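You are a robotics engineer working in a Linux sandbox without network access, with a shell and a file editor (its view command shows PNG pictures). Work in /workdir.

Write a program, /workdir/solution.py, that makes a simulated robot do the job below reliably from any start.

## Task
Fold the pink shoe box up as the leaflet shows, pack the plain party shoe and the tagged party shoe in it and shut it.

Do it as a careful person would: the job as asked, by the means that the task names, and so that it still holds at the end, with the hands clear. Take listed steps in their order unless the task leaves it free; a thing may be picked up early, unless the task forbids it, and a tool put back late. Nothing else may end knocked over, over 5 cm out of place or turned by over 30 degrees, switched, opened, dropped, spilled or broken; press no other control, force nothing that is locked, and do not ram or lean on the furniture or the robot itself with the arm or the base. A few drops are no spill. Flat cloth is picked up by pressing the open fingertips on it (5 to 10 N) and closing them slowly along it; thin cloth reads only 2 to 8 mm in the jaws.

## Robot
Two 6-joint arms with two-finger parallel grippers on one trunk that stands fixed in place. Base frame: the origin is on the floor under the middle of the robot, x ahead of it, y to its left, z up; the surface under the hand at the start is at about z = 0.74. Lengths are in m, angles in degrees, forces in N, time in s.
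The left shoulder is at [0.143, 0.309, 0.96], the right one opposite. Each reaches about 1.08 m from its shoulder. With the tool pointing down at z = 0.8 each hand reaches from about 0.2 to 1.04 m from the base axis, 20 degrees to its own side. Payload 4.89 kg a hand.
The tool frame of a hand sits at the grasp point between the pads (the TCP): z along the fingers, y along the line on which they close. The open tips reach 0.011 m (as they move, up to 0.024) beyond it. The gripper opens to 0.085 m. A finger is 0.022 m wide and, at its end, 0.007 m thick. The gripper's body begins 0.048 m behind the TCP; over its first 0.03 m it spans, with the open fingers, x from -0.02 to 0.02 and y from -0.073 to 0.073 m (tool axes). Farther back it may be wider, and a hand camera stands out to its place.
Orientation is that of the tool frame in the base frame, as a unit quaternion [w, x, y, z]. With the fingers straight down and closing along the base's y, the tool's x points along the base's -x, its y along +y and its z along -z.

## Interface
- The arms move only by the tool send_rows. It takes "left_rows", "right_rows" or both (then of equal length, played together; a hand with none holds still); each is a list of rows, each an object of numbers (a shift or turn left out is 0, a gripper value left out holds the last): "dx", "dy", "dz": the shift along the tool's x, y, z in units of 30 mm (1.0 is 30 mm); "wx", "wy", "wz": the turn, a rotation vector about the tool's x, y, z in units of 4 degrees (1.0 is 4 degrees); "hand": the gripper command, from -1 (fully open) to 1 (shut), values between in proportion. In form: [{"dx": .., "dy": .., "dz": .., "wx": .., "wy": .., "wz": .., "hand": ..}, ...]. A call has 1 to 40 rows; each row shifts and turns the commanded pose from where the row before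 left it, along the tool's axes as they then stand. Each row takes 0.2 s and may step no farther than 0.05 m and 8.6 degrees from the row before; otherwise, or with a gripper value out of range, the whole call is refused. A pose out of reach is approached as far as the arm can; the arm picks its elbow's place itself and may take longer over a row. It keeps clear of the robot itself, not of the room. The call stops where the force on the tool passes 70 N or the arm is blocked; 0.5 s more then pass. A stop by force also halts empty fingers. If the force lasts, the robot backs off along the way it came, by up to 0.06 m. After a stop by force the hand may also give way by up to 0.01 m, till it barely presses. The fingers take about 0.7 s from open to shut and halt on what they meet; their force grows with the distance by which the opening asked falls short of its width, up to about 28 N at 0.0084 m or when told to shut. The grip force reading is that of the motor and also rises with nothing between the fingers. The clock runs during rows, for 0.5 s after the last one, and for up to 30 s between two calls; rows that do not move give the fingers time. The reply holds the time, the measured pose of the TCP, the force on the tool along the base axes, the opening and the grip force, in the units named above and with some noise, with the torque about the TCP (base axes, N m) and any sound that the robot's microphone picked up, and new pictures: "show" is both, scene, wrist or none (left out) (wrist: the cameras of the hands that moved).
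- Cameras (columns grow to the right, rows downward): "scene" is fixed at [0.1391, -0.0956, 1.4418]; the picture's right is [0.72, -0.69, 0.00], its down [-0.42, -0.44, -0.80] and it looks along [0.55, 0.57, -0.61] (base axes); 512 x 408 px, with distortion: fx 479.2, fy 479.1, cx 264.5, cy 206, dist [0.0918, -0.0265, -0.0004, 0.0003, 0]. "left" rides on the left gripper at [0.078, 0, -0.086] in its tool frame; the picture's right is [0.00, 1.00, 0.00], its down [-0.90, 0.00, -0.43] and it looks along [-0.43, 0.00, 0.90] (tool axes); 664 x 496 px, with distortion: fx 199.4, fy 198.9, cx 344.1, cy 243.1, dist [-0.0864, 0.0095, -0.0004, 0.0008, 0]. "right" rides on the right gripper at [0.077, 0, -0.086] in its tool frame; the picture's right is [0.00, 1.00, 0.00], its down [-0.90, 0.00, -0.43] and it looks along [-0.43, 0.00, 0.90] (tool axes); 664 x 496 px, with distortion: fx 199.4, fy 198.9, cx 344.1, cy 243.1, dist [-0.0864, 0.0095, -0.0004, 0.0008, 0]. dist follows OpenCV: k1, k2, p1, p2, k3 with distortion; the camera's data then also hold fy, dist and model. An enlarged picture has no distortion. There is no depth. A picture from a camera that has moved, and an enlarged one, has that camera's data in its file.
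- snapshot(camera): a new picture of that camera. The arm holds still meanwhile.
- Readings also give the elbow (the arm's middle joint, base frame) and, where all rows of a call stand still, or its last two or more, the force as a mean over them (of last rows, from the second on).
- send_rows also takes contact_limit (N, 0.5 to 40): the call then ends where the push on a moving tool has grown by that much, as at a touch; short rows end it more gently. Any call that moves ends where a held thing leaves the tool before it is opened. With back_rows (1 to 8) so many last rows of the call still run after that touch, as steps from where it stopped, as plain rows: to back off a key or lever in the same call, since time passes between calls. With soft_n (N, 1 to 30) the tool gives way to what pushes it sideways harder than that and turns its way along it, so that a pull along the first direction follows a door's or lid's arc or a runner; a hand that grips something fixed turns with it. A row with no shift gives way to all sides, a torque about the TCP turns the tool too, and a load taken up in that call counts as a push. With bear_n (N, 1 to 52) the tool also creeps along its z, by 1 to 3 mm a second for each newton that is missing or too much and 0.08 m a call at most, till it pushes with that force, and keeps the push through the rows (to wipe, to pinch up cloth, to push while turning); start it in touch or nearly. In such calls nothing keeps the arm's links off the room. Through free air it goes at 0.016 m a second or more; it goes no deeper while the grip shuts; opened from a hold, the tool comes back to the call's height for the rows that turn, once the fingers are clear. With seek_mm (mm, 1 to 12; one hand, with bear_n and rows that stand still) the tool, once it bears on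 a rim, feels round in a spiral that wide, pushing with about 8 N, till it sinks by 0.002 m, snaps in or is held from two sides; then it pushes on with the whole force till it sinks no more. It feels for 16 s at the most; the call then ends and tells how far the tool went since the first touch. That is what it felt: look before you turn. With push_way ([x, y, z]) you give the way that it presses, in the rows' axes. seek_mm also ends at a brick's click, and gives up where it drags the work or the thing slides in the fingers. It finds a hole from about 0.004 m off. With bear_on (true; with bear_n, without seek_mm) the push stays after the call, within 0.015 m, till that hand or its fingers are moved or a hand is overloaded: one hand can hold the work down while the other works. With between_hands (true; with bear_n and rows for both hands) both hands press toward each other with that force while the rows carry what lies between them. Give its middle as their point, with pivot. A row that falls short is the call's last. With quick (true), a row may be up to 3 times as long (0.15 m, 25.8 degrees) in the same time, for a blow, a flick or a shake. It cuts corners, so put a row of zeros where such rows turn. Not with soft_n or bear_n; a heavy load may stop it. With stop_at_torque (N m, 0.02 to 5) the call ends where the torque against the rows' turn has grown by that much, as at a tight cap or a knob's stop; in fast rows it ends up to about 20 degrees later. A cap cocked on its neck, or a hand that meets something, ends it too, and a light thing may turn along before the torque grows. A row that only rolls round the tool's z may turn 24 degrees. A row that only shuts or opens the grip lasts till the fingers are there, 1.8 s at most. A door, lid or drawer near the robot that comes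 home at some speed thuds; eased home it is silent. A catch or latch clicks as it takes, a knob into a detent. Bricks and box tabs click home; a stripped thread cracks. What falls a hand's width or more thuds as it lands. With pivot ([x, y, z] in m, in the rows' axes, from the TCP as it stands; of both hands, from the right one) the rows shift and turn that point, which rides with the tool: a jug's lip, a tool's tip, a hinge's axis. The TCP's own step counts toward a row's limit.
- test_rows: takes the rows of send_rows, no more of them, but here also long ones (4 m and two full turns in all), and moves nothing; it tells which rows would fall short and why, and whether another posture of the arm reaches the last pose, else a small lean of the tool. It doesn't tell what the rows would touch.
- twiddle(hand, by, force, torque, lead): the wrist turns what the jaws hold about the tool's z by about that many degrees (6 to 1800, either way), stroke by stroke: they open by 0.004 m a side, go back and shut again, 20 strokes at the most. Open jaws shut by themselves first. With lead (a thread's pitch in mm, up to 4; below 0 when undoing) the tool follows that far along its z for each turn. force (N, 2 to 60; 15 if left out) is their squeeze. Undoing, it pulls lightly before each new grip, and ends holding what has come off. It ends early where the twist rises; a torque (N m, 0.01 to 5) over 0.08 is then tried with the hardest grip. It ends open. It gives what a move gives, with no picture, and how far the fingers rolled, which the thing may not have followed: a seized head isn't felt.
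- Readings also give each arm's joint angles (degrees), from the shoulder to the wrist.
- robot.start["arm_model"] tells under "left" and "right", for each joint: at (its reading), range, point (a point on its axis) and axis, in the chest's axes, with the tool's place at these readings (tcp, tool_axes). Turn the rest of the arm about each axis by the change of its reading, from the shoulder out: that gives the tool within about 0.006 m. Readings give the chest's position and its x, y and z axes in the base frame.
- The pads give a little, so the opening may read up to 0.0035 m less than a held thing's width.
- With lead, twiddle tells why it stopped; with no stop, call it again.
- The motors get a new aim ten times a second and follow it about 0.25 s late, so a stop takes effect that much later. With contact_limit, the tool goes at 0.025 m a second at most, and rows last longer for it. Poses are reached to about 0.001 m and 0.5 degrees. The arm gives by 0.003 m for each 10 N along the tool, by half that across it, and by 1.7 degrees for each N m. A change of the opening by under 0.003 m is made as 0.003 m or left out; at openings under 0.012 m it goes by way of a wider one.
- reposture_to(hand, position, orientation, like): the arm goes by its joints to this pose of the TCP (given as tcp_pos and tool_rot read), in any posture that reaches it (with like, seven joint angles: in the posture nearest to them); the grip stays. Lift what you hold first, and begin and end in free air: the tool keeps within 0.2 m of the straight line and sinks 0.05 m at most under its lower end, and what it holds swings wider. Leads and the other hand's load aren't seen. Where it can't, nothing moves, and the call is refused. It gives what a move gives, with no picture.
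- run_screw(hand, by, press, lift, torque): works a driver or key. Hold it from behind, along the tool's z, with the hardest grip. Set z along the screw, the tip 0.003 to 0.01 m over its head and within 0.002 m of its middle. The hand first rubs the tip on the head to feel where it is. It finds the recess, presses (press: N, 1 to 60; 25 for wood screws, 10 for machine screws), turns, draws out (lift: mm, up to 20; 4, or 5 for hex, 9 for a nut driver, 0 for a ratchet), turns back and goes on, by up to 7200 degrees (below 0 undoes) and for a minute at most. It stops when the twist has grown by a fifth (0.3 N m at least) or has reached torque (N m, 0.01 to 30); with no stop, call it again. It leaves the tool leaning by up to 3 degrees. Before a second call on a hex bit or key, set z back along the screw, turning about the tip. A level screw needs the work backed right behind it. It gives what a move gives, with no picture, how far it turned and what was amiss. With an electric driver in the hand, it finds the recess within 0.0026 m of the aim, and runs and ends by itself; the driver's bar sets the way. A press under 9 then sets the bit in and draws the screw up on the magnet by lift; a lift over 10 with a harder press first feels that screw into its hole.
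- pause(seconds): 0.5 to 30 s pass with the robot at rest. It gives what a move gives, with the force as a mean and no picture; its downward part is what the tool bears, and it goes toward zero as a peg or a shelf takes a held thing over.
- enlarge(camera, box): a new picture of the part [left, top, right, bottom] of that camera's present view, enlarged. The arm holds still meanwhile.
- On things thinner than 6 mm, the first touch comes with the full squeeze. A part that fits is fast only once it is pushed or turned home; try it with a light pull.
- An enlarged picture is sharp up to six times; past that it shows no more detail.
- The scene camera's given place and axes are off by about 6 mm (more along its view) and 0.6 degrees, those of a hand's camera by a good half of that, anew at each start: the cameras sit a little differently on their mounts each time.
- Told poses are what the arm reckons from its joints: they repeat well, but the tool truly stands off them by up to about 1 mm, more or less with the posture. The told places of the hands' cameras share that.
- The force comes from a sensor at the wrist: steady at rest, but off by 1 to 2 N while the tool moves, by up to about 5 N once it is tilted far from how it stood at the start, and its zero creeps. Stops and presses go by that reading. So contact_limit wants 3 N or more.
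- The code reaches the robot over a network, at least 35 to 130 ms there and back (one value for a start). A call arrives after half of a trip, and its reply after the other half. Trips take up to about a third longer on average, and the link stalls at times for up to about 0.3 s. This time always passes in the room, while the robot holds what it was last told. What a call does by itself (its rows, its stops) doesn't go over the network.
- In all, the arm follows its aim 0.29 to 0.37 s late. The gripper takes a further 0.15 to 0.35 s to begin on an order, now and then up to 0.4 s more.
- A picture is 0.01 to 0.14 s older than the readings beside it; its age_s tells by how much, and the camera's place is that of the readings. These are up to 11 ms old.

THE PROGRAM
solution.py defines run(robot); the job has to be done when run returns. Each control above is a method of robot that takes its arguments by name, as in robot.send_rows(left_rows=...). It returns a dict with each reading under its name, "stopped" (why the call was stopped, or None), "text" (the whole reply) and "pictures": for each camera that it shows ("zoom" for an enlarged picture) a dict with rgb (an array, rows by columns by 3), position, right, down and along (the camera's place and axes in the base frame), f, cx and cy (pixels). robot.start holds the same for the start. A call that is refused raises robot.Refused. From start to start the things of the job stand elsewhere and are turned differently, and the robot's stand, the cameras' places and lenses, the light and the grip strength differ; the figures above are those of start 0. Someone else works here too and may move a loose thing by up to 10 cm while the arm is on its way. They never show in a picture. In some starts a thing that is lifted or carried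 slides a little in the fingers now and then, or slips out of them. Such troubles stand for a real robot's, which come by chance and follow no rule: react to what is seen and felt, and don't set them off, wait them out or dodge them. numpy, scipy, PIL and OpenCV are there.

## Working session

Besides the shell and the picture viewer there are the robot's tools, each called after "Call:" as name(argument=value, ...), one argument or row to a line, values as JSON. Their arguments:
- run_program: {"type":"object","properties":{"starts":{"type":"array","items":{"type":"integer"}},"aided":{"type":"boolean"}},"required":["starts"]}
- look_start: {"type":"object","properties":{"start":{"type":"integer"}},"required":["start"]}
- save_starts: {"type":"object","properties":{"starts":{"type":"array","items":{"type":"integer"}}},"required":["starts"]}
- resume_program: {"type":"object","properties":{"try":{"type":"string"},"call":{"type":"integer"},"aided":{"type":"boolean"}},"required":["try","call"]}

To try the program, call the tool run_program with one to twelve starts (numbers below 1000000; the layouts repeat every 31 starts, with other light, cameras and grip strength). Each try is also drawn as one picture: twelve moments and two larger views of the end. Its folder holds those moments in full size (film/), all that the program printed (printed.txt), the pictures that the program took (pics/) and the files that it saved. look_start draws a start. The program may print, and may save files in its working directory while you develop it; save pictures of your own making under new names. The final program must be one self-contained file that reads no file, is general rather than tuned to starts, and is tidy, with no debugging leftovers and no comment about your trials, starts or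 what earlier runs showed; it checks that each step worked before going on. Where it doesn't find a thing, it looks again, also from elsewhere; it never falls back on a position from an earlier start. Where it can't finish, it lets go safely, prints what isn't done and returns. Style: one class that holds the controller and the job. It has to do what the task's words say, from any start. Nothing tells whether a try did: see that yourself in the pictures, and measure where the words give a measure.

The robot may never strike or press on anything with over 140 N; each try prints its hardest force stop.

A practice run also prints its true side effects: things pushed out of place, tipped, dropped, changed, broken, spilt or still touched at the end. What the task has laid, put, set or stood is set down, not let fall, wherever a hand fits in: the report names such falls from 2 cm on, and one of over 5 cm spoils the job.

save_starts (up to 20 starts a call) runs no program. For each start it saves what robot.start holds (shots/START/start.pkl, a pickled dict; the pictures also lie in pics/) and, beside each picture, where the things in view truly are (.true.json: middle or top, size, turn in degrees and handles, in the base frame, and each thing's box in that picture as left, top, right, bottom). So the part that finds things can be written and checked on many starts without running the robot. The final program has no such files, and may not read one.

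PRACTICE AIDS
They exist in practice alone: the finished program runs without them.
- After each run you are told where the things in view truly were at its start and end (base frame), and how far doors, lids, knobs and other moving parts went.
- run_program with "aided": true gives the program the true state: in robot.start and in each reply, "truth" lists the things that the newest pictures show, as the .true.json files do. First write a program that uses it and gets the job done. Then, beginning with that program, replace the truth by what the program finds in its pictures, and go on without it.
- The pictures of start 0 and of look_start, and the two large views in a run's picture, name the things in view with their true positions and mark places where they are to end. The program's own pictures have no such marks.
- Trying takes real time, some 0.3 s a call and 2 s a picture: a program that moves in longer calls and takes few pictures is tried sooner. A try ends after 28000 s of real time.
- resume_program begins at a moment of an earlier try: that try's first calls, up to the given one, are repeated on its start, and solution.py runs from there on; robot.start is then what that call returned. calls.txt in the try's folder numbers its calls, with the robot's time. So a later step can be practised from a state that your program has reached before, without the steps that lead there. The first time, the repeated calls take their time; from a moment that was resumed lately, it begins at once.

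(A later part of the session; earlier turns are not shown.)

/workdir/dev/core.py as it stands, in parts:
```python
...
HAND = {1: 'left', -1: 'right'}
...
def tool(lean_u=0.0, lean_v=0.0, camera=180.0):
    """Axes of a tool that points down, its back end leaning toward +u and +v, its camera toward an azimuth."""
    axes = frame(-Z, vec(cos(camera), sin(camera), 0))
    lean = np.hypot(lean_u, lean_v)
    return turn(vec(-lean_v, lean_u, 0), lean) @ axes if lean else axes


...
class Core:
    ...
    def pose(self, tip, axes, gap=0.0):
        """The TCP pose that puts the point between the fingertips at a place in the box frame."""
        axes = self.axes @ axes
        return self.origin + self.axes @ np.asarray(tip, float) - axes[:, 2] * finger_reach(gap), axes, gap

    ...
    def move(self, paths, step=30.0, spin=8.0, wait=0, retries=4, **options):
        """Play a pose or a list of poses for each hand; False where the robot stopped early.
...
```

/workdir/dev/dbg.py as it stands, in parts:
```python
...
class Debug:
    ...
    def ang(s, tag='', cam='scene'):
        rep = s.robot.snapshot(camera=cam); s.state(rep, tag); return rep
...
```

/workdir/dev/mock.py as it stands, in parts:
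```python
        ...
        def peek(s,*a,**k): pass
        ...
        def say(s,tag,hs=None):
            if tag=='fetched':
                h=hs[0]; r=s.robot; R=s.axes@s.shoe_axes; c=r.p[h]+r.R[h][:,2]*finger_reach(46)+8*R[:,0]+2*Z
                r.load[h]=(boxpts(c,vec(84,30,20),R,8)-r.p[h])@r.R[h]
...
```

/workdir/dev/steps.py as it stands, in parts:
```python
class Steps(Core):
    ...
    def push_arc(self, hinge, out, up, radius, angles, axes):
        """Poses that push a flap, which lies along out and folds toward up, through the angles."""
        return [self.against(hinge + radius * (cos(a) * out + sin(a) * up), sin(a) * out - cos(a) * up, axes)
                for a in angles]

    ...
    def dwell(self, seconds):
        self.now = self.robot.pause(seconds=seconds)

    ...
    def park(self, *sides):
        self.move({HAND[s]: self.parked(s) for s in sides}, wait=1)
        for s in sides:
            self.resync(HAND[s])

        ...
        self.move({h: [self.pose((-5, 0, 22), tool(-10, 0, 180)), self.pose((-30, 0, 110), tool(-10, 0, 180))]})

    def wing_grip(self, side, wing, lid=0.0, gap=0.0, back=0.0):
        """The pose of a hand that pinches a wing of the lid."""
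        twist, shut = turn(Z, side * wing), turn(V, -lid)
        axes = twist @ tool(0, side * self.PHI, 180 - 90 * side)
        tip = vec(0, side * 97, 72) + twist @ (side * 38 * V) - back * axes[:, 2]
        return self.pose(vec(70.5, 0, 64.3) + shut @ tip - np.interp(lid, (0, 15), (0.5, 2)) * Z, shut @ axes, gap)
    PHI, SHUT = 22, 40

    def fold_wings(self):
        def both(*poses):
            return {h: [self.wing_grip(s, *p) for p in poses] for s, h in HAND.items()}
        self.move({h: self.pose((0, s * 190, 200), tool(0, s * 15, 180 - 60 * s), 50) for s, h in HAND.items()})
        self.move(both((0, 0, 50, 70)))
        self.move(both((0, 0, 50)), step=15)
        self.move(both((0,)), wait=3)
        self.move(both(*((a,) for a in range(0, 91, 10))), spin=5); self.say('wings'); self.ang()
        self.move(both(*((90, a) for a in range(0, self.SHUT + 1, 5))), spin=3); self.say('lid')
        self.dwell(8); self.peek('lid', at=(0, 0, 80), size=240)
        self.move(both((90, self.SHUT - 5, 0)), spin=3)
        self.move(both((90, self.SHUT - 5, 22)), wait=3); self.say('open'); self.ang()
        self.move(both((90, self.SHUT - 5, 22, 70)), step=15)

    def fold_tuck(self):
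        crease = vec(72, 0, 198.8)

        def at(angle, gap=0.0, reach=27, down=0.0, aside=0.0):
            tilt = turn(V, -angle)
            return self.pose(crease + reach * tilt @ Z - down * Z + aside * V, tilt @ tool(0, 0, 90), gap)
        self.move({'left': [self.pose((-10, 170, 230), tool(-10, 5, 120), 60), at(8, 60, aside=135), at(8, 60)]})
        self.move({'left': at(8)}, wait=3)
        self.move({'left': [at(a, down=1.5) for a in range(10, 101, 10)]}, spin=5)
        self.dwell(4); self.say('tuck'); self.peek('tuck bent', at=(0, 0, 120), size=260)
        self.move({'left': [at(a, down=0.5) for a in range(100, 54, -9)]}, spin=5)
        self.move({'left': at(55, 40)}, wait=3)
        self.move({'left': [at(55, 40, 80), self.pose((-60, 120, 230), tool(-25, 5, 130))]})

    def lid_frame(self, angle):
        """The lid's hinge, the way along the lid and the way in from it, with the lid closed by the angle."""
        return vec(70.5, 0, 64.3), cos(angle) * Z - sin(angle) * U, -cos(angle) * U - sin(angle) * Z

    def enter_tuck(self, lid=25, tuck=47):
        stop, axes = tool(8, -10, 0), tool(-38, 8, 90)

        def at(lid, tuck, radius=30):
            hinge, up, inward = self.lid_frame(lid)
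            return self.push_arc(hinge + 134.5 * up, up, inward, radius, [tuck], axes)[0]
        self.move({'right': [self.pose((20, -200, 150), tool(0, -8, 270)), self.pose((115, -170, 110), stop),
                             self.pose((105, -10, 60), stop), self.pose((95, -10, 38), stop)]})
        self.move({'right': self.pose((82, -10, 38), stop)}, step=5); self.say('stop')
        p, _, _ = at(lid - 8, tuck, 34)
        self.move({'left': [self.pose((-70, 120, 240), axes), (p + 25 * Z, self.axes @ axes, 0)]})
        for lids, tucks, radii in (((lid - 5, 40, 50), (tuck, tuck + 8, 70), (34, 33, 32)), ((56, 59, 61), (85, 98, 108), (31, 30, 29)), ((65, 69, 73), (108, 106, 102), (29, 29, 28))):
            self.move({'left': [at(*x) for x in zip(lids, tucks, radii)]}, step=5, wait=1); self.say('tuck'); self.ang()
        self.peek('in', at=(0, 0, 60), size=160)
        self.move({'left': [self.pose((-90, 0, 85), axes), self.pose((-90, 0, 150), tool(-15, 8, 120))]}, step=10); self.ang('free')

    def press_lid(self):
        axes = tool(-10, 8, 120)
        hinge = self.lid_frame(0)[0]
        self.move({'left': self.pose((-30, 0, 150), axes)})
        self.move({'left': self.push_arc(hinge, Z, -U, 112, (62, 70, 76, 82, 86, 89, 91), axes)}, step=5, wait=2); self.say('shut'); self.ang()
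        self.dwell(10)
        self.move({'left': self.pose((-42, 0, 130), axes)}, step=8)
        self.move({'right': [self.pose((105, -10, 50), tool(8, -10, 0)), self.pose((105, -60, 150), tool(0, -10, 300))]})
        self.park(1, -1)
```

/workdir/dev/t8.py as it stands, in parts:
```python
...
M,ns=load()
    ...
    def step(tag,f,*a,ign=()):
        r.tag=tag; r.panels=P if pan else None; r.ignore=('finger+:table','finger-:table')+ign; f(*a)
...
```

```bash
cd /workdir; cat dev/dbg.py; cat dev/mk.sh; cat dev/sheet.py
```

```text
np.set_printoptions(precision=1, suppress=True, linewidth=220)
class Spy:
    def __init__(s, robot): s.r = robot; s.start = robot.start; s.n = 0; s.Refused = robot.Refused
    def __getattr__(s, k):
        f = getattr(s.r, k)
        def g(**kw):
            out = f(**kw); s.n += 1; return out
        return g
class Debug:
    verbose = True
    def setup(s):
        s.scene = s.robot.start.get('pictures', {}).get('scene')
    def things(s, rep):
        t = rep.get('truth') or []
        return t['things'] if isinstance(t, dict) else t
    def truebox(s, rep):
        for t in s.things(rep):
            if t['name'] == 'pink shoe box':
                s.place_box(t['centre'][0] * 1000, t['centre'][1] * 1000, t['yaw'] + 90); return True
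    def move(s, paths, *a, tag='', **kw):
        n = s.clicks; ok = super().move(paths, *a, **kw)
        if s.clicks > n: tag += ' CLICK'
        if tag or not ok or s.verbose: s.say(tag, paths)
        return ok
    def press(s, h, *a, **k):
        r = super().press(h, *a, **k); s.say('pressed', [h]); return r
    def say(s, tag, hs=HANDS):
        out = f"[{s.robot.n}] {tag}"
        for h in hs:
            e = s.axes.T @ (s.measured(h)[0] - s.aim[h][0])
            out += f" |{h[0]} {s.tip(h)} F{s.force(h)} w{s.width(h):.1f}" + (f" err{e}" if np.abs(e).max() > 1.2 else '')
        if s.now['stopped']: out += ' STOP ' + str(s.now['stopped'])[8:90]
        for l in s.now['text'].split('\n'):
            if 'sound' in l or 'click' in l or 'short' in l: out += ' ## ' + l[:150]
        print(' '.join(out.split()))
    only = None
    def state(s, rep, tag=''):
        o = []
        for t in s.things(rep):
            nm = t['name']
            if 'now' in t and 'pink' in nm: o.append(''.join(w[0] for w in nm.split()[3:]).upper() + f"={t['now']:.0f}")
            elif nm == 'pink shoe box':
                a = (t['yaw'] + 90 - np.degrees(np.arctan2(s.axes[1, 0], s.axes[0, 0])) + 180) % 360 - 180
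                o.insert(0, f" box {s.axes.T @ (1000 * vec(*t['centre']) - s.origin)} a{a:.1f} t{t['tilt']}")
        if s.only: o = [x for x in o if x.split('=')[0] in s.only.split() or (x[0] == ' ' and 'box' in s.only)]
        print('   T', tag, ' '.join(sorted(o)))
    def save(s, pic, tag):
        im = np.ascontiguousarray(pic['rgb'][:, :, ::-1]); cv2.putText(im, f'{s.robot.n} {tag}', (5, 18), 0, 0.6, (0, 255, 255), 2)
        cv2.imwrite(f'v_{s.robot.n:03d}.png', im)
    def peek(s, tag='', cam='scene', at=(0, 0, 40), size=200, rebox=False):
        if cam == 'scene':
            if s.scene is None: s.scene = s.robot.snapshot(camera='scene')['pictures']['scene']
            c = s.scene; P = s.origin + s.axes @ vec(*at); m = project(c, P); r = size * c['f'] / np.linalg.norm(P - 1000 * np.array(c['position']))
            b = [max(0, m[0] - r), max(0, m[1] - r * .8), min(511, m[0] + r), min(407, m[1] + r * .8)]
            rep = s.robot.enlarge(camera='scene', box=[int(x) for x in b]); pic = rep['pictures']['zoom']
        else:
            rep = s.robot.snapshot(camera=cam); pic = rep['pictures'][cam]
        s.state(rep, tag); s.save(pic, tag)
        if rebox: s.truebox(rep)
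        return rep
    def ang(s, tag='', cam='scene'):
        rep = s.robot.snapshot(camera=cam); s.state(rep, tag); return rep
    def shoe(s, k):
        rep = s.robot.snapshot(camera='scene')
        ts = [t for t in s.things(rep) if t['name'] == k + ' party shoe']
        if not ts:
            rep = s.robot.snapshot(camera='left' if k == 'plain' else 'right')
            ts = [t for t in s.things(rep) if t['name'] == k + ' party shoe']
        if not ts: print(k, 'unseen'); return None
        t = ts[0]; a = t['yaw'] - np.degrees(np.arctan2(s.axes[1, 0], s.axes[0, 0]))
        p = s.axes.T @ (1000 * vec(*t['centre']) - s.origin); print('   S', k, p, round(a), t['tilt']); return p * (1, 1, 0), a
#!/bin/sh
cd /workdir; cat dev/core.py dev/steps.py dev/dbg.py > solution.py
cat >> solution.py <<EOT
class J(Debug, Steps): pass
def run(robot):
    d = J(Spy(robot)); d.setup(); d.truebox(robot.start) or d.peek('start', rebox=True, size=400); d.verbose = False
EOT
sed 's/^/    /' >> solution.py
import sys,glob,cv2,numpy as np,os
d=sys.argv[1] if len(sys.argv)>1 and sys.argv[1]!='-' else max(glob.glob('/workdir/runs/*'),key=lambda p:int(os.path.basename(p).split('_')[0]))
fs=sorted(glob.glob(d+'/**/v_*.png',recursive=True))
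if len(sys.argv)>2: fs=eval('fs['+sys.argv[2]+']')
print(d,len(fs))
if fs:
    n=len(fs); cols=2 if n<=4 else 3 if n<=9 else 4
    W={2:640,3:512,4:440}[cols]; Hh=int(W*.8)
    ims=[cv2.resize(cv2.imread(f),(W,Hh),interpolation=cv2.INTER_AREA) for f in fs]
    ims=[np.clip(255*(i/255.)**0.75,0,255).astype(np.uint8) for i in ims]
    ims+=[ims[0]*0]*(-n%cols)
    cv2.imwrite('/workdir/pics/sheet.png',np.vstack([np.hstack(ims[i:i+cols]) for i in range(0,len(ims),cols)]))
if len(sys.argv)<=2: print(open(d+'/printed.txt').read())
```

```bash
cd /workdir; cat dev/model.py; cat dev/mock.py; cat dev/t8.py; cat dev/layouts.py
```

```text
"offline clearance and reach model"
import sys,pickle,json,numpy as np,cv2
sys.path.insert(0,'/workdir/dev')
from core import *
np.set_printoptions(precision=1, suppress=True, linewidth=220)
def boxpts(c,h,R=np.eye(3),d=5):
    ax=[np.linspace(-x,x,max(2,int(np.ceil(2*x/d))+1)) for x in h]
    P=np.stack(np.meshgrid(*ax,indexing='ij'),-1).reshape(-1,3)
    P=P[(np.abs(np.abs(P)-h)<1e-6).any(1)]
    return P@R.T+c
def bar(a,b,hx,r):
    a,b=vec(0,*a),vec(0,*b); R=frame(b-a,U); return boxpts((a+b)/2,vec(hx,r,np.linalg.norm(b-a)/2+r*.7),R)
def cyl(r,z0,z1):
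    a=np.arange(0,360,12); return np.array([[r*cos(x),r*sin(x),z] for x in a for z in np.arange(z0,z1+1,8)])
def gripper(gap):
    "points in the tool frame (TCP origin), by part"
    t=finger_reach(gap); g=gap/2; parts={}
    jz=t-44; ang=np.degrees(np.arcsin((g-5.7)/57.5)); a=39.8-ang
    el=vec(30.6+31.5*cos(a)+3.76*sin(a),-83.8+31.5*sin(a)-3.76*cos(a))
    f=boxpts(vec(0,g+3,t-18.7),vec(11,3,18.7),d=3); f2=boxpts(vec(0,g+7,t-30),vec(8,5,10),d=3)
    link=np.vstack([bar((g+7,jz),(g+25.7,jz-7),13.5,6.5),bar((g+25.7,jz-7),el,13.5,7),bar(el,(30.6,-83.8),6,7),bar((12.7,-77.3),(g+7,jz),19.5,6)])
    m=vec(1,-1,1)
    parts['finger+']=np.vstack([f,f2]); parts['finger-']=np.vstack([f,f2])*m
    parts['link']=np.vstack([link,link*m])
    parts['body']=np.vstack([cyl(38,-142,-90),boxpts(vec(0,0,-78),vec(30,37,12),d=8)])
    parts['cam']=np.vstack([boxpts(vec(85,0,-101),vec(15,15,13),turn(V,-25.5)),boxpts(vec(57,0,-113),vec(22,5,5),turn(V,-25))])
    parts['plug']=boxpts(vec(-49,0,-108),vec(13,18,22))
    parts['wrist']=cyl(42,-290,-145)
    return parts
SHAPES={'wall':[(0,-105),(63,-105),(63,105),(0,105)],'ear':[(0,2),(60,2),(64,6),(64,44),(40,57),(0,60.5)],
 'outer':[(0,-70.5),(63,-70.5),(63,70.5),(0,70.5)],'top':[(0,-67),(6.7,-67),(6.7,67),(0,67)],'inner':[(0,-67),(60,-63.5),(60,63.5),(0,67)],
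 'lid':[(0,-97),(134.5,-97),(134.5,97),(0,97)],'wing':[(0,0),(15,4),(29,15),(42,33),(53,58),(53,108),(0,126)],
 'tuck':[(0,-92),(37,-92),(51,-86),(57,-72),(57,72),(51,86),(37,92),(0,92)],'base':[(-69,-108),(69,-108),(69,108),(-69,108)]}
def panels(a):
    "name -> (origin, outward direction, direction along the crease, polygon)"
    g=lambda k:a.get(k,0); out={'base':(1.3*Z,U,V,SHAPES['base'])}
    def fold(o,d,n,ang): return o,cos(ang)*d+sin(ang)*n,cos(ang)*n-sin(ang)*d
    for nm,e in(('F',-1),('B',1)):
        o,d,n=fold(vec(69*e,0,1.3),e*U,Z,g(nm+'W')); out[nm+'W']=(o,d,V,SHAPES['wall'])
        for sn,s in(('L',1),('R',-1)):
            o2,d2,_=fold(o+105*s*V,s*V,n,g(sn+nm+'E')); out[sn+nm+'E']=(o2,d2,d,SHAPES['ear'])
    o,d,n=fold(o+63*d,d,n,g('L')); out['L']=(o,d,V,SHAPES['lid'])
    o2,d2,_=fold(o+134.5*d,d,n,g('T')); out['T']=(o2,d2,V,SHAPES['tuck'])
    for sn,s in(('L',1),('R',-1)):
        o2,d2,_=fold(o+97*s*V,s*V,n,g(sn+'LW')); out[sn+'LW']=(o2,d2,d,SHAPES['wing'])
        o2,d2,n2=fold(vec(0,108.3*s,1.3),s*V,Z,g(sn+'OW')); out[sn+'OW']=(o2,d2,U,SHAPES['outer'])
        o2,d2,n2=fold(o2+63.2*d2,d2,n2,g(sn+'WT')); out[sn+'WT']=(o2,d2,U,SHAPES['top'])
        o2,d2,n2=fold(o2+6.7*d2,d2,n2,g(sn+'IW')); out[sn+'IW']=(o2,d2,U,SHAPES['inner'])
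    return out
def dist(P,panel):
    o,d,c,poly=panel; q=P-o; x=np.stack([q@d,q@c],1); h=np.abs(q@np.cross(d,c))-1.3
    poly=np.array(poly,float); e=np.roll(poly,-1,0)-poly
    rel=x[:,None]-poly; t=np.clip((rel*e).sum(-1)/(e*e).sum(-1),0,1); dd=np.linalg.norm(rel-t[...,None]*e,axis=-1).min(1)
    cr=e[:,0]*rel[...,1]-e[:,1]*rel[...,0]; dd[(cr>=0).all(1)|(cr<=0).all(1)]=0
    return np.hypot(dd,np.maximum(h,0))
_g={}
def clear(tip,R,gap,angles,limit=12):
    if round(gap) not in _g: _g[round(gap)]=gripper(gap)
    tcp=np.asarray(tip,float)-R[:,2]*finger_reach(gap); out={}
    pan=panels(angles)
    for k,P in _g[round(gap)].items():
        P=P@R.T+tcp
        if P[:,2].min()<limit: out[k+':table']=P[:,2].min()
        for n,p in pan.items():
            d=dist(P,p).min()
            if d<limit: out[k+':'+n]=d
    return out
def sweep(items,limit=12):
    best={}
    for i,it in enumerate(items):
        for k,v in clear(*it,limit=limit).items():
            if k not in best or v<best[k][0]: best[k]=(v,i)
    return ' '.join(f'{k}={v:.0f}@{i}' for k,(v,i) in sorted(best.items(),key=lambda kv:kv[1]))
class Arm:
    def __init__(s,h,start=None):
        st=start or pickle.load(open('/workdir/shots/10/start.pkl','rb')); m=st['arm_model'][h]; i=[0,1,3,4,5,6]; c=1000*vec(*st['chest position'])
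        s.at=np.array(m['at'])[i]; s.range=np.array(m['range'])[i]; s.pt=1000*np.array(m['point'])[i]+c; s.ax=np.array([unit(m['axis'][k]) for k in i])
        s.tcp=1000*np.array(m['tcp'])+c; s.R=quat2(st[h+'_tool_rot']); s.q=s.at.copy()
    def fk(s,q):
        R=np.eye(3); t=np.zeros(3); pts=[]; axs=[]
        Rs=Rotation.from_rotvec(s.ax*np.radians(q-s.at)[:,None]).as_matrix()
        for p,a,Q in zip(s.pt,s.ax,Rs):
            pts.append(R@p+t); axs.append(R@a); t=t+R@(p-Q@p); R=R@Q
        return R@s.tcp+t,R@s.R,np.array(pts),np.array(axs)
    def ik(s,p,R,q=None):
        q=(s.q if q is None else q).copy()
        for it in range(40):
            p0,R0,pts,axs=s.fk(q); e=np.r_[p-p0,300*Rotation.from_matrix(R@R0.T).as_rotvec()]
            if np.abs(e).max()<.3: break
            J=np.vstack([np.cross(axs,p0-pts).T,300*axs.T]); dq=J.T@np.linalg.solve(J@J.T+100*np.eye(6),e)
            q=np.clip(q+np.degrees(dq)*min(1,.3/np.abs(dq).max()),*s.range.T)
        s.q=q; return np.abs(e).max()
    def capsules(s,q=None):
        p,R,pts,ax=s.fk(s.q if q is None else q); b,sh,el,w1,w2,fl=pts; a=ax[1]; side=np.sign((el-sh)@a)
        e0=el-a*((el-sh)@a); wc=fl-R[:,2]*100
        return [(sh,e0,58),(e0,el,62),(el,w1,45),(w1-a*side*-40,w2,48),(w2,wc,45),(wc-R[:,2]*40,fl+R[:,2]*60,45),(p-R[:,2]*70-R[:,1]*45,p-R[:,2]*70+R[:,1]*45,22),(p-R[:,2]*100,p-R[:,2]*100+R[:,0]*85,22),(p-R[:,2]*50,p+R[:,2]*15,14)]
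def quat2(q): return Rotation.from_quat([q[1],q[2],q[3],q[0]]).as_matrix()
def capdist(A,B):
    t=np.linspace(0,1,12)[:,None]; best=1e9
    for a0,a1,ra in A:
        for b0,b1,rb in B:
            best=min(best,np.linalg.norm((a0+t*(a1-a0))[:,None]-(b0+t*(b1-b0))[None],axis=-1).min()-ra-rb)
    return best
if __name__=='__main__':
    ims=[]
    for f,(gap,cam) in zip(('002','005','008'),((0,180),(0,110),(40,250))):
        c={k:np.array(v) for k,v in json.load(open(f'/workdir/runs/013_start10/pics/{f}_zoom.json')).items()}; im=cv2.imread(f'/workdir/runs/013_start10/pics/{f}_zoom.png')
        B=turn(Z,-36); R=B@tool(0,0,cam); tcp=vec(659,-12,860)-R[:,2]*finger_reach(gap); im=cv2.resize(im,None,fx=2,fy=2)
        for k,P in gripper(gap).items():
            if k=='wrist': continue
            m=cv2.convexHull((2*project(c,P@R.T+tcp)).astype(np.int32)); cv2.polylines(im,[m],True,(0,255,0),1)
        ims.append(im[200:850,250:950])
    cv2.imwrite('/workdir/pics/fit.png',np.hstack(ims))
"kinematic stand-in for the robot: reach, arm-arm, room clearances per step"
import sys,inspect; sys.path.insert(0,'/workdir/dev')
from model import *
from layouts import layout
def load(extra=''):
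    ns={}; exec(open('/workdir/dev/core.py').read()+open('/workdir/dev/steps.py').read()+extra,ns); ns['print']=lambda *a,**k:None
    class M(ns['Steps']):
        def peek(s,*a,**k): pass
        ang=peek
        def say(s,tag,hs=None):
            if tag=='fetched':
                h=hs[0]; r=s.robot; R=s.axes@s.shoe_axes; c=r.p[h]+r.R[h][:,2]*finger_reach(46)+8*R[:,0]+2*Z
                r.load[h]=(boxpts(c,vec(84,30,20),R,8)-r.p[h])@r.R[h]
    return M,ns
class Mock:
    class Refused(Exception): pass
    def __init__(s,n,centre=None):
        s.start=pickle.load(open(f'/workdir/shots/{n}/start.pkl','rb')); s.arm={h:Arm(h,s.start) for h in HANDS}
        s.p={h:1000*vec(*s.start[h+'_tcp_pos']) for h in HANDS}; s.R={h:quat2(s.start[h+'_tool_rot']) for h in HANDS}; s.g={h:85. for h in HANDS}
        b=layout(n)['pink shoe box']; s.c=vec(*b['centre'][:2],.74)*1000; s.a=b['yaw']+90; s.log={}; s.tag=''; s.panels=None; s.ignore=(); s.ctl=None; s.hits={}; s.t=0
        s.T=turn(Z,-45 if n else 0); s.on=True; s.load={}
    def note(s,k,v,big=False):
        d=s.log.setdefault(s.tag,{}); d[k]=v if k not in d else (max if big else min)(d[k],v)
    def reply(s,stopped=None):
        r={'stopped':stopped,'text':'','clock':s.t}
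        for h in HANDS:
            x,y,z,w=Rotation.from_matrix(s.R[h]).as_quat(); r.update({h+'_tcp_pos':s.p[h]/1000,h+'_tool_rot':[w,x,y,z],h+'_gripper_width':s.g[h]/1000,h+'_force':[0,0,0],h+'_joint angles':np.insert(s.arm[h].q,2,0)})
        return r
    def pause(s,seconds): s.t+=seconds; return s.reply()
    def send_rows(s,left_rows=None,right_rows=None,**o):
        rows={h:r for h,r in (('left',left_rows),('right',right_rows)) if r}
        for i in range(len(next(iter(rows.values())))):
            s.t+=.2
            for h,r in rows.items():
                g=lambda *k:vec(*[r[i].get(x,0) for x in k])
                s.p[h]=s.p[h]+s.R[h]@g('dx','dy','dz')*30; s.R[h]=s.R[h]@Rotation.from_rotvec(g('wx','wy','wz')*4,degrees=True).as_matrix()
                if 'hand' in r[i]: s.g[h]=(1-r[i]['hand'])*42.5
                s.note('err'+h[0],s.arm[h].ik(s.p[h],s.R[h]),True); q=s.arm[h].q
                s.note('j6',175-abs(q[5])); s.note('j5',min(q[4]%180,180-q[4]%180)); s.note('elb',min(q[2],164-q[2]))
                if s.panels is not None:
                    c=s.ctl; R=c.axes.T@s.R[h]; tip=c.axes.T@(s.p[h]-c.origin)+R[:,2]*finger_reach(s.g[h])
                    found=clear(tip,R,46 if h in s.load else s.g[h],s.panels,limit=10)
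                    if s.g[h]>50: s.load.pop(h,None)
                    if h in s.load:
                        P=(s.load[h]@s.R[h].T+s.p[h]-c.origin)@c.axes
                        for n,p in panels(s.panels).items():
                            x=dist(P,p).min()
                            if x<16: found['shoe:'+n]=x
                    for k,v in found.items():
                        if not any(k.endswith(x) for x in s.ignore):
                            d=s.hits.setdefault(s.tag,{}); k=h[0]+' '+k
                            if v<d.get(k,(99,))[0]: d[k]=(v,tip)
            C={h:s.arm[h].capsules() for h in HANDS}; s.note('arms',capdist(*C.values()))
            for h in rows:
                for a,b,r in C[h]:
                    for t in (0,.5,1):
                        x=s.T.T@(a+t*(b-a)-s.c); s.note('wallv',x[1]+r,True)
                        if x[2]-r<265 and abs(x[1])<260: s.note('leafu',x[0]+r-.36*max(0,x[2]-r),True)
                s.note('low',min(min(a[2],b[2])-r for a,b,r in C[h][:6])-740)
        s.t+=.5
        return s.reply()
    def report(s):
        for t,d in s.log.items(): print(f'{t:12s}',' '.join(f'{k}={v:.0f}' for k,v in sorted(d.items())))
        for t,d in s.hits.items(): print('  ',t,'; '.join(f'{k}={v:.0f}@{p.round()}' for k,(v,p) in sorted(d.items(),key=lambda kv:kv[1][0])).replace('. ',' ').replace('  ',' '))
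def worst(logs):
    out={}
    for n,log in logs.items():
        for t,d in log.items():
            for k,v in d.items():
                big=k[:3] in('err','wal','lea'); o=out.setdefault(t,{})
                if k not in o or (v>o[k][0])==big: o[k]=(v,n)
    for t,d in out.items(): print(f'{t:12s}',' '.join(f'{k}={v:.0f}({n})' for k,(v,n) in sorted(d.items())))
from mock import *
from multiprocessing import Pool
M,ns=load()
WALL=dict(zip(range(1,16),np.array([475,440,455,490,450,470,425,415,440,490,510,470,460,385,465])+10))
A=[float(x) for x in sys.argv[1:]]
M.PHI=A[1]; M.SHUT=int(A[2])
def one(n,pan=False):
    r=Mock(n); d=M(r); r.ctl=d; d.place_box(*r.c[:2],-45.); d.place_box(*(d.origin+d.axes@np.clip(d.axes.T@(vec(A[3],-20,740)-d.origin),(-50,-70,0),(A[4],30,0)))[:2],A[0])
    P=dict(FW=90,BW=90,RFE=90,LFE=90,RBE=90,LBE=90,ROW=90,RWT=90,RIW=90,LOW=90,LWT=90,LIW=90)
    def step(tag,f,*a,ign=()):
        r.tag=tag; r.panels=P if pan else None; r.ignore=('finger+:table','finger-:table')+ign; f(*a)
    step('park',d.park,1,-1)
    step('tuck',d.fold_tuck,ign=(':T',)); P.update(T=47); step('park3',d.park,1); d.origin+=d.axes@(22*U)
    r.panels=None; r.tag='wings'; d.fold_wings(); P.update(LLW=88,RLW=88,L=28); step('park2',d.park,1,-1)
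    step('enter',d.enter_tuck,ign=('finger+:T','finger-:T')); P.update(L=88,T=90); step('press',d.press_lid)
    for t in r.log.values(): t['wallv']-=WALL[n]; t.pop('low')
    if pan:
        r.log={}; r.report()
        for lid in (0,M.SHUT):
            for w in ((0,45,90) if lid==0 else (90,)):
                p,R,g=d.wing_grip(1,w,lid); R=d.axes.T@R
                print(lid,w,sweep([(d.axes.T@(p-d.origin)+R[:,2]*finger_reach(0),R,g,dict(P,L=lid,T=47,LLW=w,RLW=w)) for g in (3,22)]))
    return n,r.log
with Pool(2) as p:
    if len(A)>5: x=p.apply_async(one,(10,True))
    worst(dict(p.map(one,range(1,16))))
    if len(A)>5: x.get()
import json,glob,numpy as np,pickle
def layout(s):
    d={}
    for f in glob.glob(f'/workdir/shots/{s}/pics/*.true.json'):
        for t in json.load(open(f))['things']: d[t['name']]=t
    return d
if __name__=='__main__':
  for s in range(16):
    d=layout(s); b=d['pink shoe box']; c=np.array(b['centre']); a=np.radians(b['yaw']+90)
    R=np.array([[np.cos(a),np.sin(a),0],[-np.sin(a),np.cos(a),0],[0,0,1]])
    out=[f'{s:2d} {c[0]:.3f} {c[1]:.3f} a={np.degrees(a):.0f}']
    for k in ['plain party shoe','tagged party shoe','leaflet']:
        if k in d: out.append(f"{k[:5]} {np.round(1000*(R@(np.array(d[k]['centre'])-c))[:2])} {(d[k]['yaw']-np.degrees(a)+180)%360-180:.0f}")
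    print('  '.join(out))
```

```bash
cd /workdir; sed -i 's/PHI, SHUT = 22, 40/PHI, SHUT = 25, 40/' dev/steps.py; python3 dev/t8.py -22 25 40 590 20 1 | tail -30; dev/mk.sh <<'EOF'
d.only=None
d.peek('start', rebox=True, at=(0,0,80), size=260)
d.fold_tuck(); d.park(1); d.peek('tuck', rebox=True, at=(0,0,80), size=260)
d.fold_wings(); d.park(1,-1); d.peek('wings', rebox=True, at=(0,0,80), size=260)
EOF
```

```text
   enter r finger+:BW=1@[ 82 -10 38.]; r finger-:BW=1@[ 82 -10 38.]; r link:L=4@[ 82 -10 38.]; r finger+:L=5@[ 82 -10 38.]; r finger-:L=5@[ 82 -10 38.]; l finger-:FW=7@[-66 -0 76.]; r plug:L=10@[ 82 -10 38.]
   press l finger+:L=0@[-41  0 70.]; l finger-:L=0@[-41  0 70.]
0 0 finger-:LLW=0@0 link:LLW=1@0 finger+:LLW=2@0
0 45 finger-:LLW=0@0 link:LLW=1@0 finger+:LLW=1@0
0 90 finger-:LLW=0@0 finger+:LLW=0@0 link:LLW=1@0 body:T=8@0
40 90 finger-:LLW=0@0 finger+:LLW=0@0 link:LLW=1@0 body:T=10@1
park         arms=281(1) elb=31(11) errl=0(2) errr=0(4) j5=82(9) j6=136(14) leafu=227(3) wallv=-107(9)
tuck         arms=102(1) elb=44(11) errl=0(1) j5=77(11) j6=74(14) leafu=19(11) wallv=-109(9)
park3        arms=238(6) elb=48(11) errl=0(14) j5=79(14) j6=116(14) leafu=-155(11) wallv=-107(9)
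wings        arms=60(11) elb=31(11) errl=0(12) errr=0(7) j5=38(14) j6=63(14) leafu=166(11) wallv=-5(9)
park2        arms=89(14) elb=28(11) errl=0(12) errr=0(8) j5=46(14) j6=125(14) leafu=20(11) wallv=-97(9)
enter        arms=59(9) elb=34(11) errl=0(14) errr=0(5) j5=71(14) j6=11(9) leafu=265(11) wallv=-107(9)
press        arms=58(9) elb=33(11) errl=0(4) errr=0(11) j5=77(5) j6=23(9) leafu=230(11) wallv=-97(9)
```

Call:
resume_program(
  try="044_start10",
  call=186,
  aided=true,
)

```text
start 10: the program ran to its end; ended at 528 s after 27 calls; force stops 0; side effects: none; picture: runs/046_start10/film.png
truly, at the start (base frame, m): pink shoe box middle [0.659, -0.012, 0.741], turned -126.0 degrees; plain party shoe middle [0.974, 0.12, 0.76], turned -64.0 degrees; pink shoe box inside top [0.663, -0.014, 0.743], turned -126.0 degrees; tagged party shoe middle [0.6, -0.288, 0.76], turned -12.0 degrees; pink shoe box left front ear middle [0.657, 0.157, 0.741], turned to -0.0 degrees (shut 90.0, open 0.0); pink shoe box right back ear middle [0.661, -0.18, 0.741], turned to 0.0 degrees (shut 90.0, open 0.0); pink shoe box right lid wing middle [0.753, -0.227, 0.741], turned to 0.0 degrees (shut 90.0, open 0.0); pink shoe box left inner wall middle [0.781, 0.159, 0.741], turned to 0.0 degrees (shut 90.0, open 0.0); pink shoe box left wall top middle [0.761, 0.131, 0.741], turned to 0.0 degrees (shut 90.0, open 0.0); pink shoe box right inner wall middle [0.538, -0.182, 0.741], turned to 0.0 degrees (shut 90.0, open 0.0); pink shoe box right wall top middle [0.558, -0.154, 0.741], turned to 0.0 degrees (shut 90.0, open 0.0); pink shoe box left outer wall middle [0.741, 0.102, 0.741], turned to 0.0 degrees (shut 90.0, open 0.0); pink shoe box right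 outer wall middle [0.578, -0.126, 0.741], turned to 0.0 degrees (shut 90.0, open 0.0); pink shoe box front wall middle [0.578, 0.047, 0.741], turned to 0.0 degrees (shut 90.0, open 0.0); pink shoe box back wall middle [0.741, -0.07, 0.741], turned to -0.0 degrees (shut 90.0, open 0.0); pink shoe box lid middle [0.822, -0.128, 0.741], turned to -0.0 degrees (shut 90.0, open 0.0)
truly, at the end (base frame, m): pink shoe box middle [0.58, 0.001, 0.741], turned -108.0 degrees; plain party shoe middle [0.543, 0.011, 0.763], turned -107.0 degrees; pink shoe box inside top [0.584, 0.0, 0.743], turned -108.0 degrees; tagged party shoe middle [0.609, -0.007, 0.763], turned 65.0 degrees; pink shoe box left lid wing middle [0.641, 0.098, 0.864], turned to 52.5 degrees (shut 90.0, open 0.0); pink shoe box right lid wing middle [0.573, -0.114, 0.864], turned to 52.2 degrees (shut 90.0, open 0.0); pink shoe box right wall top middle [0.548, -0.099, 0.805], turned to 85.4 degrees (shut 90.0, open 0.0); pink shoe box left wall top middle [0.613, 0.101, 0.804], turned to 93.2 degrees (shut 90.0, open 0.0); pink shoe box right outer wall middle [0.547, -0.102, 0.773], turned to 89.6 degrees (shut 90.0, open 0.0); pink shoe box right inner wall middle [0.549, -0.096, 0.774], turned to 93.9 degrees (shut 90.0, open 0.0); pink shoe box left outer wall middle [0.614, 0.104, 0.773], turned to 89.6 degrees (shut 90.0, open 0.0); pink shoe box left inner wall middle [0.611, 0.097, 0.773], turned to 86.1 degrees (shut 90.0, open 0.0); pink shoe box tuck flap middle [0.58, 0.001, 0.944], turned to 46.6 degrees (shut 90.0, open 0.0); pink shoe box lid middle [0.625, -0.013, 0.868], turned to 17.6 degrees (shut 90.0, open 0.0); pink shoe box front wall middle [0.514, 0.022, 0.773], turned to 89.5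 degrees (shut 90.0, open 0.0); pink shoe box back wall middle [0.645, -0.02, 0.773], turned to 90.9 degrees (shut 90.0, open 0.0)
truly, parts that move: pink shoe box left front ear turns from 90 (shut) to 0 (open) degrees: -0 at the start, -0 to -0 on the way, -0 at the end; pink shoe box right back ear turns from 90 (shut) to 0 (open) degrees: 0 at the start, 0 to 0 on the way, 0 at the end; pink shoe box right lid wing turns from 90 (shut) to 0 (open) degrees: 0 at the start, -0.4 to 89.9 on the way, 52.2 at the end; pink shoe box left inner wall turns from 90 (shut) to 0 (open) degrees: 0 at the start, 0 to 86.1 on the way, 86.1 at the end; pink shoe box left wall top turns from 90 (shut) to 0 (open) degrees: 0 at the start, 0 to 93.6 on the way, 93.2 at the end; pink shoe box right inner wall turns from 90 (shut) to 0 (open) degrees: 0 at the start, 0 to 93.9 on the way, 93.9 at the end; pink shoe box right wall top turns from 90 (shut) to 0 (open) degrees: 0 at the start, 0 to 85.8 on the way, 85.4 at the end; pink shoe box left outer wall turns from 90 (shut) to 0 (open) degrees: 0 at the start, 0 to 89.6 on the way, 89.6 at the end
   T start  box [0. 0. 1.] a0.0 t0 FW=89 L=0 LIW=86 LLW=0 LOW=90 LWT=94 RFE=90 RIW=94 RLW=-0 ROW=90 RWT=86 TF=1
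[6] tuck |l [ 46.4 0.2 191.5] F[ 0.3 -1.2 0.7] w2.8 |r [ -82.2 -200.8 149.5] F[ 0.2 -0.5 0.5] w0.0
   T tuck bent  box [33.2  0.5  1. ] a0.0 t0 BW=91 FW=90 L=11 LIW=86 LLW=0 LOW=90 LWT=94 RIW=94 RLW=-0 ROW=90 RWT=86 TF=87
   T tuck  box [24.7  0.3  1. ] a0.0 t0 BW=91 FW=90 L=1 LIW=86 LLW=0 LOW=90 LWT=94 RIW=94 RLW=-0 ROW=90 RWT=86 TF=47
[17] wings |l [ 31.9 97.2 136.6] F[1. 2.7 3.5] w2.8 |r [ 31.5 -96.9 135.9] F[-0.6 -1.8 0.2] w2.8
   T   box [0.9 0.4 1. ] a0.0 t0 BW=90 FW=90 L=-0 LIW=86 LLW=90 LOW=90 LWT=93 RIW=94 RLW=90 ROW=90 RWT=86 TF=47
[19] lid |l [-5.3 96.9 94.7] F[0.3 1.2 3.2] w2.8 err[-0.6 -0. 1.5] |r [ -5.7 -97. 94.1] F[ 0.2 -1. 6.4] w2.8
   T lid  box [3.2 0.2 1. ] a0.0 t0 BW=91 FW=90 L=40 LIW=86 LLW=90 LOW=90 LWT=93 RIW=94 RLW=90 ROW=90 RWT=85 TF=47
[23] open |l [ -2.2 97.2 100.1] F[0.1 1.2 0.3] w22.0 |r [ -2.9 -96.9 99.4] F[ 0.7 0.1 -0.2] w22.0
   T   box [3.2 0.2 1. ] a0.0 t0 BW=91 FW=90 L=25 LIW=86 LLW=79 LOW=90 LWT=93 RIW=94 RLW=80 ROW=90 RWT=85 TF=47
   T wings  box [-41.8  -6.1   1. ] a4.0 t0 BW=91 FW=90 L=18 LIW=86 LLW=52 LOW=90 LWT=93 RIW=94 RLW=52 ROW=90 RWT=85 TF=47
```

```bash
cd /workdir; python3 dev/sheet.py - : ; cat runs/046_start10/printed.txt | tail -5; cat runs/046_start10/calls.txt | tail -30 | cut -c1-200
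```

```text
/workdir/runs/046_start10 5
[19] lid |l [-5.3 96.9 94.7] F[0.3 1.2 3.2] w2.8 err[-0.6 -0. 1.5] |r [ -5.7 -97. 94.1] F[ 0.2 -1. 6.4] w2.8
   T lid  box [3.2 0.2 1. ] a0.0 t0 BW=91 FW=90 L=40 LIW=86 LLW=90 LOW=90 LWT=93 RIW=94 RLW=90 ROW=90 RWT=85 TF=47
[23] open |l [ -2.2 97.2 100.1] F[0.1 1.2 0.3] w22.0 |r [ -2.9 -96.9 99.4] F[ 0.7 0.1 -0.2] w22.0
   T   box [3.2 0.2 1. ] a0.0 t0 BW=91 FW=90 L=25 LIW=86 LLW=79 LOW=90 LWT=93 RIW=94 RLW=80 ROW=90 RWT=85 TF=47
   T wings  box [-41.8  -6.1   1. ] a4.0 t0 BW=91 FW=90 L=18 LIW=86 LLW=52 LOW=90 LWT=93 RIW=94 RLW=52 ROW=90 RWT=85 TF=47
184 467.3 s snapshot
185 467.4 s snapshot
186 467.6 s enlarge
187 467.7 s snapshot
188 467.8 s enlarge
189 471.9 s send_rows
190 473.4 s send_rows
191 479.7 s send_rows
192 484.3 s pause
193 484.4 s enlarge
194 487.3 s send_rows
195 488.8 s send_rows
196 491.3 s send_rows
197 493.9 s send_rows
198 493.9 s enlarge
199 496.4 s send_rows
200 497.9 s send_rows
201 499.6 s send_rows
202 501.1 s send_rows
203 507.5 s send_rows
204 507.6 s snapshot
205 511.7 s send_rows
206 520.3 s pause
207 520.4 s enlarge
208 521.5 s send_rows
209 523.4 s send_rows
210 523.5 s snapshot
211 525.2 s send_rows
212 527.8 s send_rows
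213 527.9 s enlarge
```

View /workdir/pics/sheet.png

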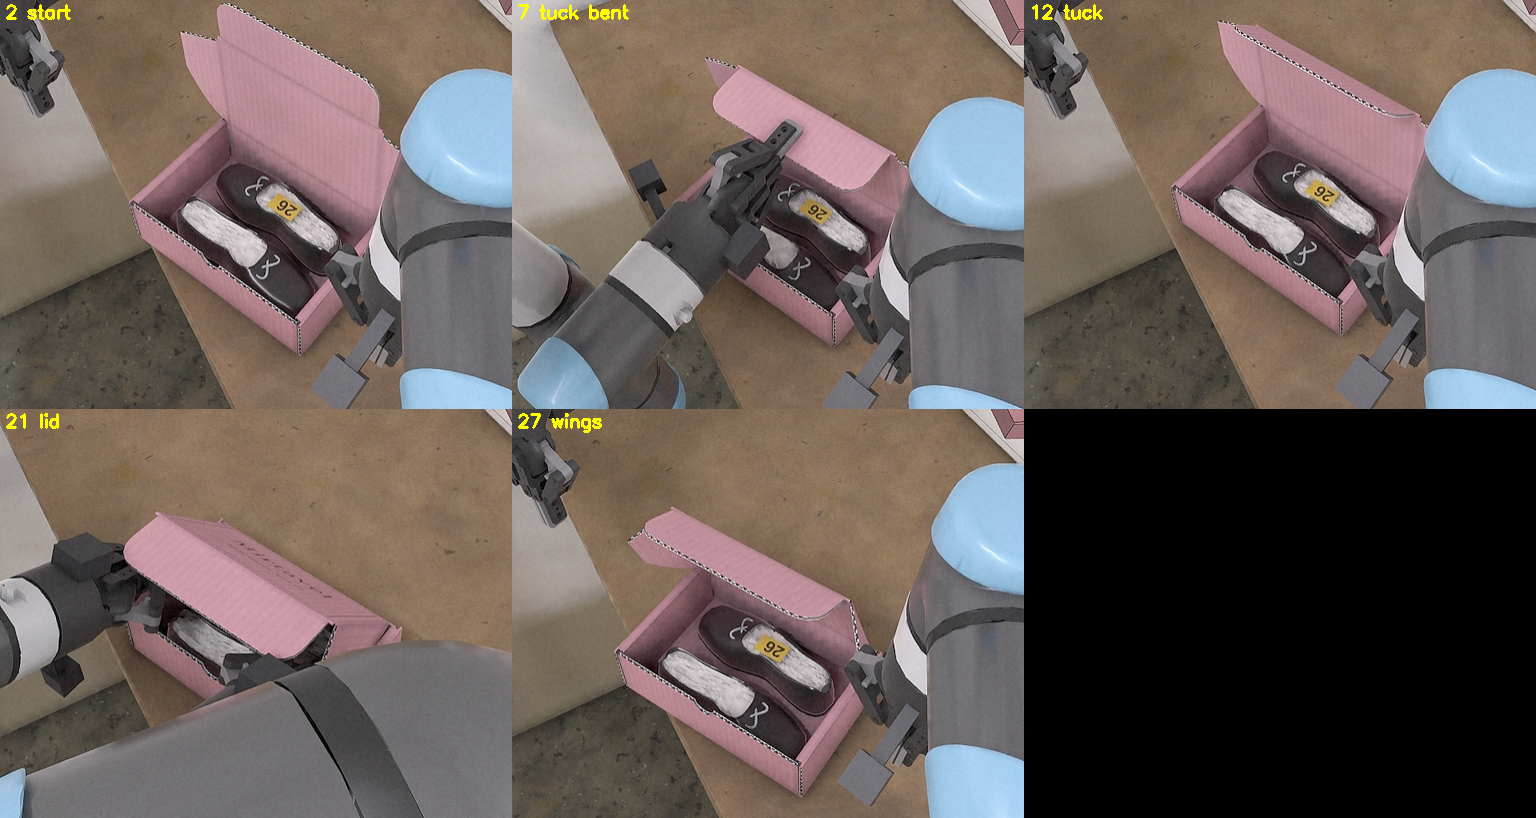

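```bash
cd /workdir; python3 - <<'EOF'
s=open('dev/steps.py').read()
a=s.index("        self.move(both(*((a,) for a in range(0, 91, 10))), spin=5)")
b=s.index("    def fold_tuck")
s=s[:a]+'''        self.move(both(*((a,) for a in range(0, 96, 19))), spin=5); self.say('wings'); self.ang()
        self.move(both(*((np.interp(a, (30, 45), (95, 90)), a) for a in range(0, self.SHUT + 1, 5))), spin=3); self.say('lid'); self.ang()

    def leave_wing(self, side):
        h = HAND[side]
        self.move({h: self.wing_grip(side, 90, self.SHUT, 18)}, wait=3)
        self.move({h: self.wing_grip(side, 90, self.SHUT, 18, 75)}, step=15)

'''+s[b:]
s=s.replace("PHI, SHUT = 25, 40","PHI, SHUT = 25, 45")
a=s.index("    def enter_tuck")
b=s.index("    def press_lid")
s=s[:a]+'''    def enter_tuck(self):
        stop, axes = tool(8, -10, 330), tool(-38, 8, 90)

        def at(lid, tuck, radius=30):
            hinge, up, inward = self.lid_frame(lid)
            return self.push_arc(hinge + 134.5 * up + 20 * V, up, inward, radius, [tuck], axes)[0]
        self.leave_wing(1); self.ang('left free')
        p, _, _ = first = at(self.SHUT, 47, 33)
        self.move({'left': [self.pose((-150, 120, 190), tool(-50, 8, 150)), self.pose((-110, 50, 200), axes), (p + 20 * Z, self.axes @ axes, 0)]})
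        self.move({'left': first}, step=8, wait=1); self.say('touch'); self.peek('touch', at=(0, 0, 80), size=240)
        self.leave_wing(-1); self.ang('right free')
        self.move({'right': [self.pose((-110, -200, 140), tool(-45, -10, 200)), self.pose((20, -200, 150), tool(0, -8, 270)),
                             self.pose((115, -170, 110), stop), self.pose((105, -10, 60), stop), self.pose((97, -10, 38), stop)]})
        self.move({'right': self.pose((83, -10, 38), stop)}, step=5); self.say('stop'); self.ang()
        for lids, tucks, radii in (((48, 52, 55), (58, 70, 82), (33, 32, 31)), ((57, 59, 61), (92, 101, 108), (31, 30, 29)), ((65, 69, 73), (108, 106, 102), (29, 29, 28))):
            self.move({'left': [at(*x) for x in zip(lids, tucks, radii)]}, step=5, wait=1); self.say('tuck'); self.ang()
        self.peek('in', at=(0, 0, 60), size=160)
        self.move({'left': [self.pose((-90, 20, 85), axes), self.pose((-90, 0, 150), tool(-15, 8, 120))]}, step=10); self.ang('free')

'''+s[b:]
s=s.replace("[self.pose((105, -10, 50), tool(8, -10, 0)), self.pose((105, -60, 150), tool(0, -10, 300))]","[self.pose((105, -10, 50), tool(8, -10, 330)), self.pose((105, -60, 150), tool(0, -10, 300))]")
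open('dev/steps.py','w').write(s)
t=open('dev/t8.py').read()
t=t.replace("P.update(LLW=88,RLW=88,L=28); step('park2',d.park,1,-1)","P.update(LLW=90,RLW=90,L=M.SHUT)")
open('dev/t8.py','w').write(t)
EOF
python3 dev/t8.py -22 25 45 590 20 1 | tail -30; dev/mk.sh <<'EOF'
d.only='box L TF LLW RLW FW'
d.peek('start', rebox=True, at=(0,0,80), size=260)
d.fold_wings()
d.enter_tuck(); d.peek('entered', at=(0,0,80), size=260)
d.press_lid(); d.dwell(10); d.peek('end', at=(0,0,80), size=200)
EOF
```

```text
   enter l link:T=0@[-64 20 129.]; r finger+:BW=0@[ 83 -10 38.]; r finger-:BW=3@[ 83 -10 38.]; r finger+:L=4@[ 83 -10 38.]; r link:L=6@[ 83 -10 38.]; l finger-:FW=7@[-66 20 76.]; r finger-:L=7@[ 83 -10 38.]; l finger+:LLW=8@[-7 97 86.]; r finger-:RLW=8@[ -7 -97 86.]; r finger+:RLW=8@[-35 -97 97.]; l finger-:LLW=8@[-7 97 86.]; l link:LLW=9@[-7 97 86.]; r link:RLW=9@[ -7 -97 86.]
   press l finger+:L=0@[-41 -0 70.]; l finger-:L=0@[-41 -0 70.]
0 0 finger-:LLW=0@0 link:LLW=1@0 finger+:LLW=2@0
0 45 finger-:LLW=0@0 link:LLW=1@0 finger+:LLW=1@0
0 90 finger-:LLW=0@0 finger+:LLW=0@0 link:LLW=1@0 body:T=8@0
45 90 finger-:LLW=0@0 finger+:LLW=0@0 link:LLW=1@0 body:T=10@1 finger+:LWT=10@0 finger+:LIW=12@0 finger+:LOW=12@1 finger-:LWT=12@0
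park         arms=281(1) elb=31(11) errl=0(2) errr=0(4) j5=82(9) j6=136(14) leafu=227(3) wallv=-107(9)
tuck         arms=102(1) elb=44(11) errl=0(1) j5=77(11) j6=74(14) leafu=19(11) wallv=-109(9)
park3        arms=238(6) elb=48(11) errl=0(14) j5=79(14) j6=116(14) leafu=-155(11) wallv=-107(9)
wings        arms=47(5) elb=33(11) errl=0(12) errr=0(5) j5=34(14) j6=63(14) leafu=166(11) wallv=-5(9)
enter        arms=60(14) elb=12(11) errl=0(11) errr=0(3) j5=28(11) j6=41(9) leafu=273(11) wallv=-237(9)
press        arms=58(9) elb=33(11) errl=0(4) errr=0(11) j5=77(5) j6=53(9) leafu=230(11) wallv=-97(9)
```

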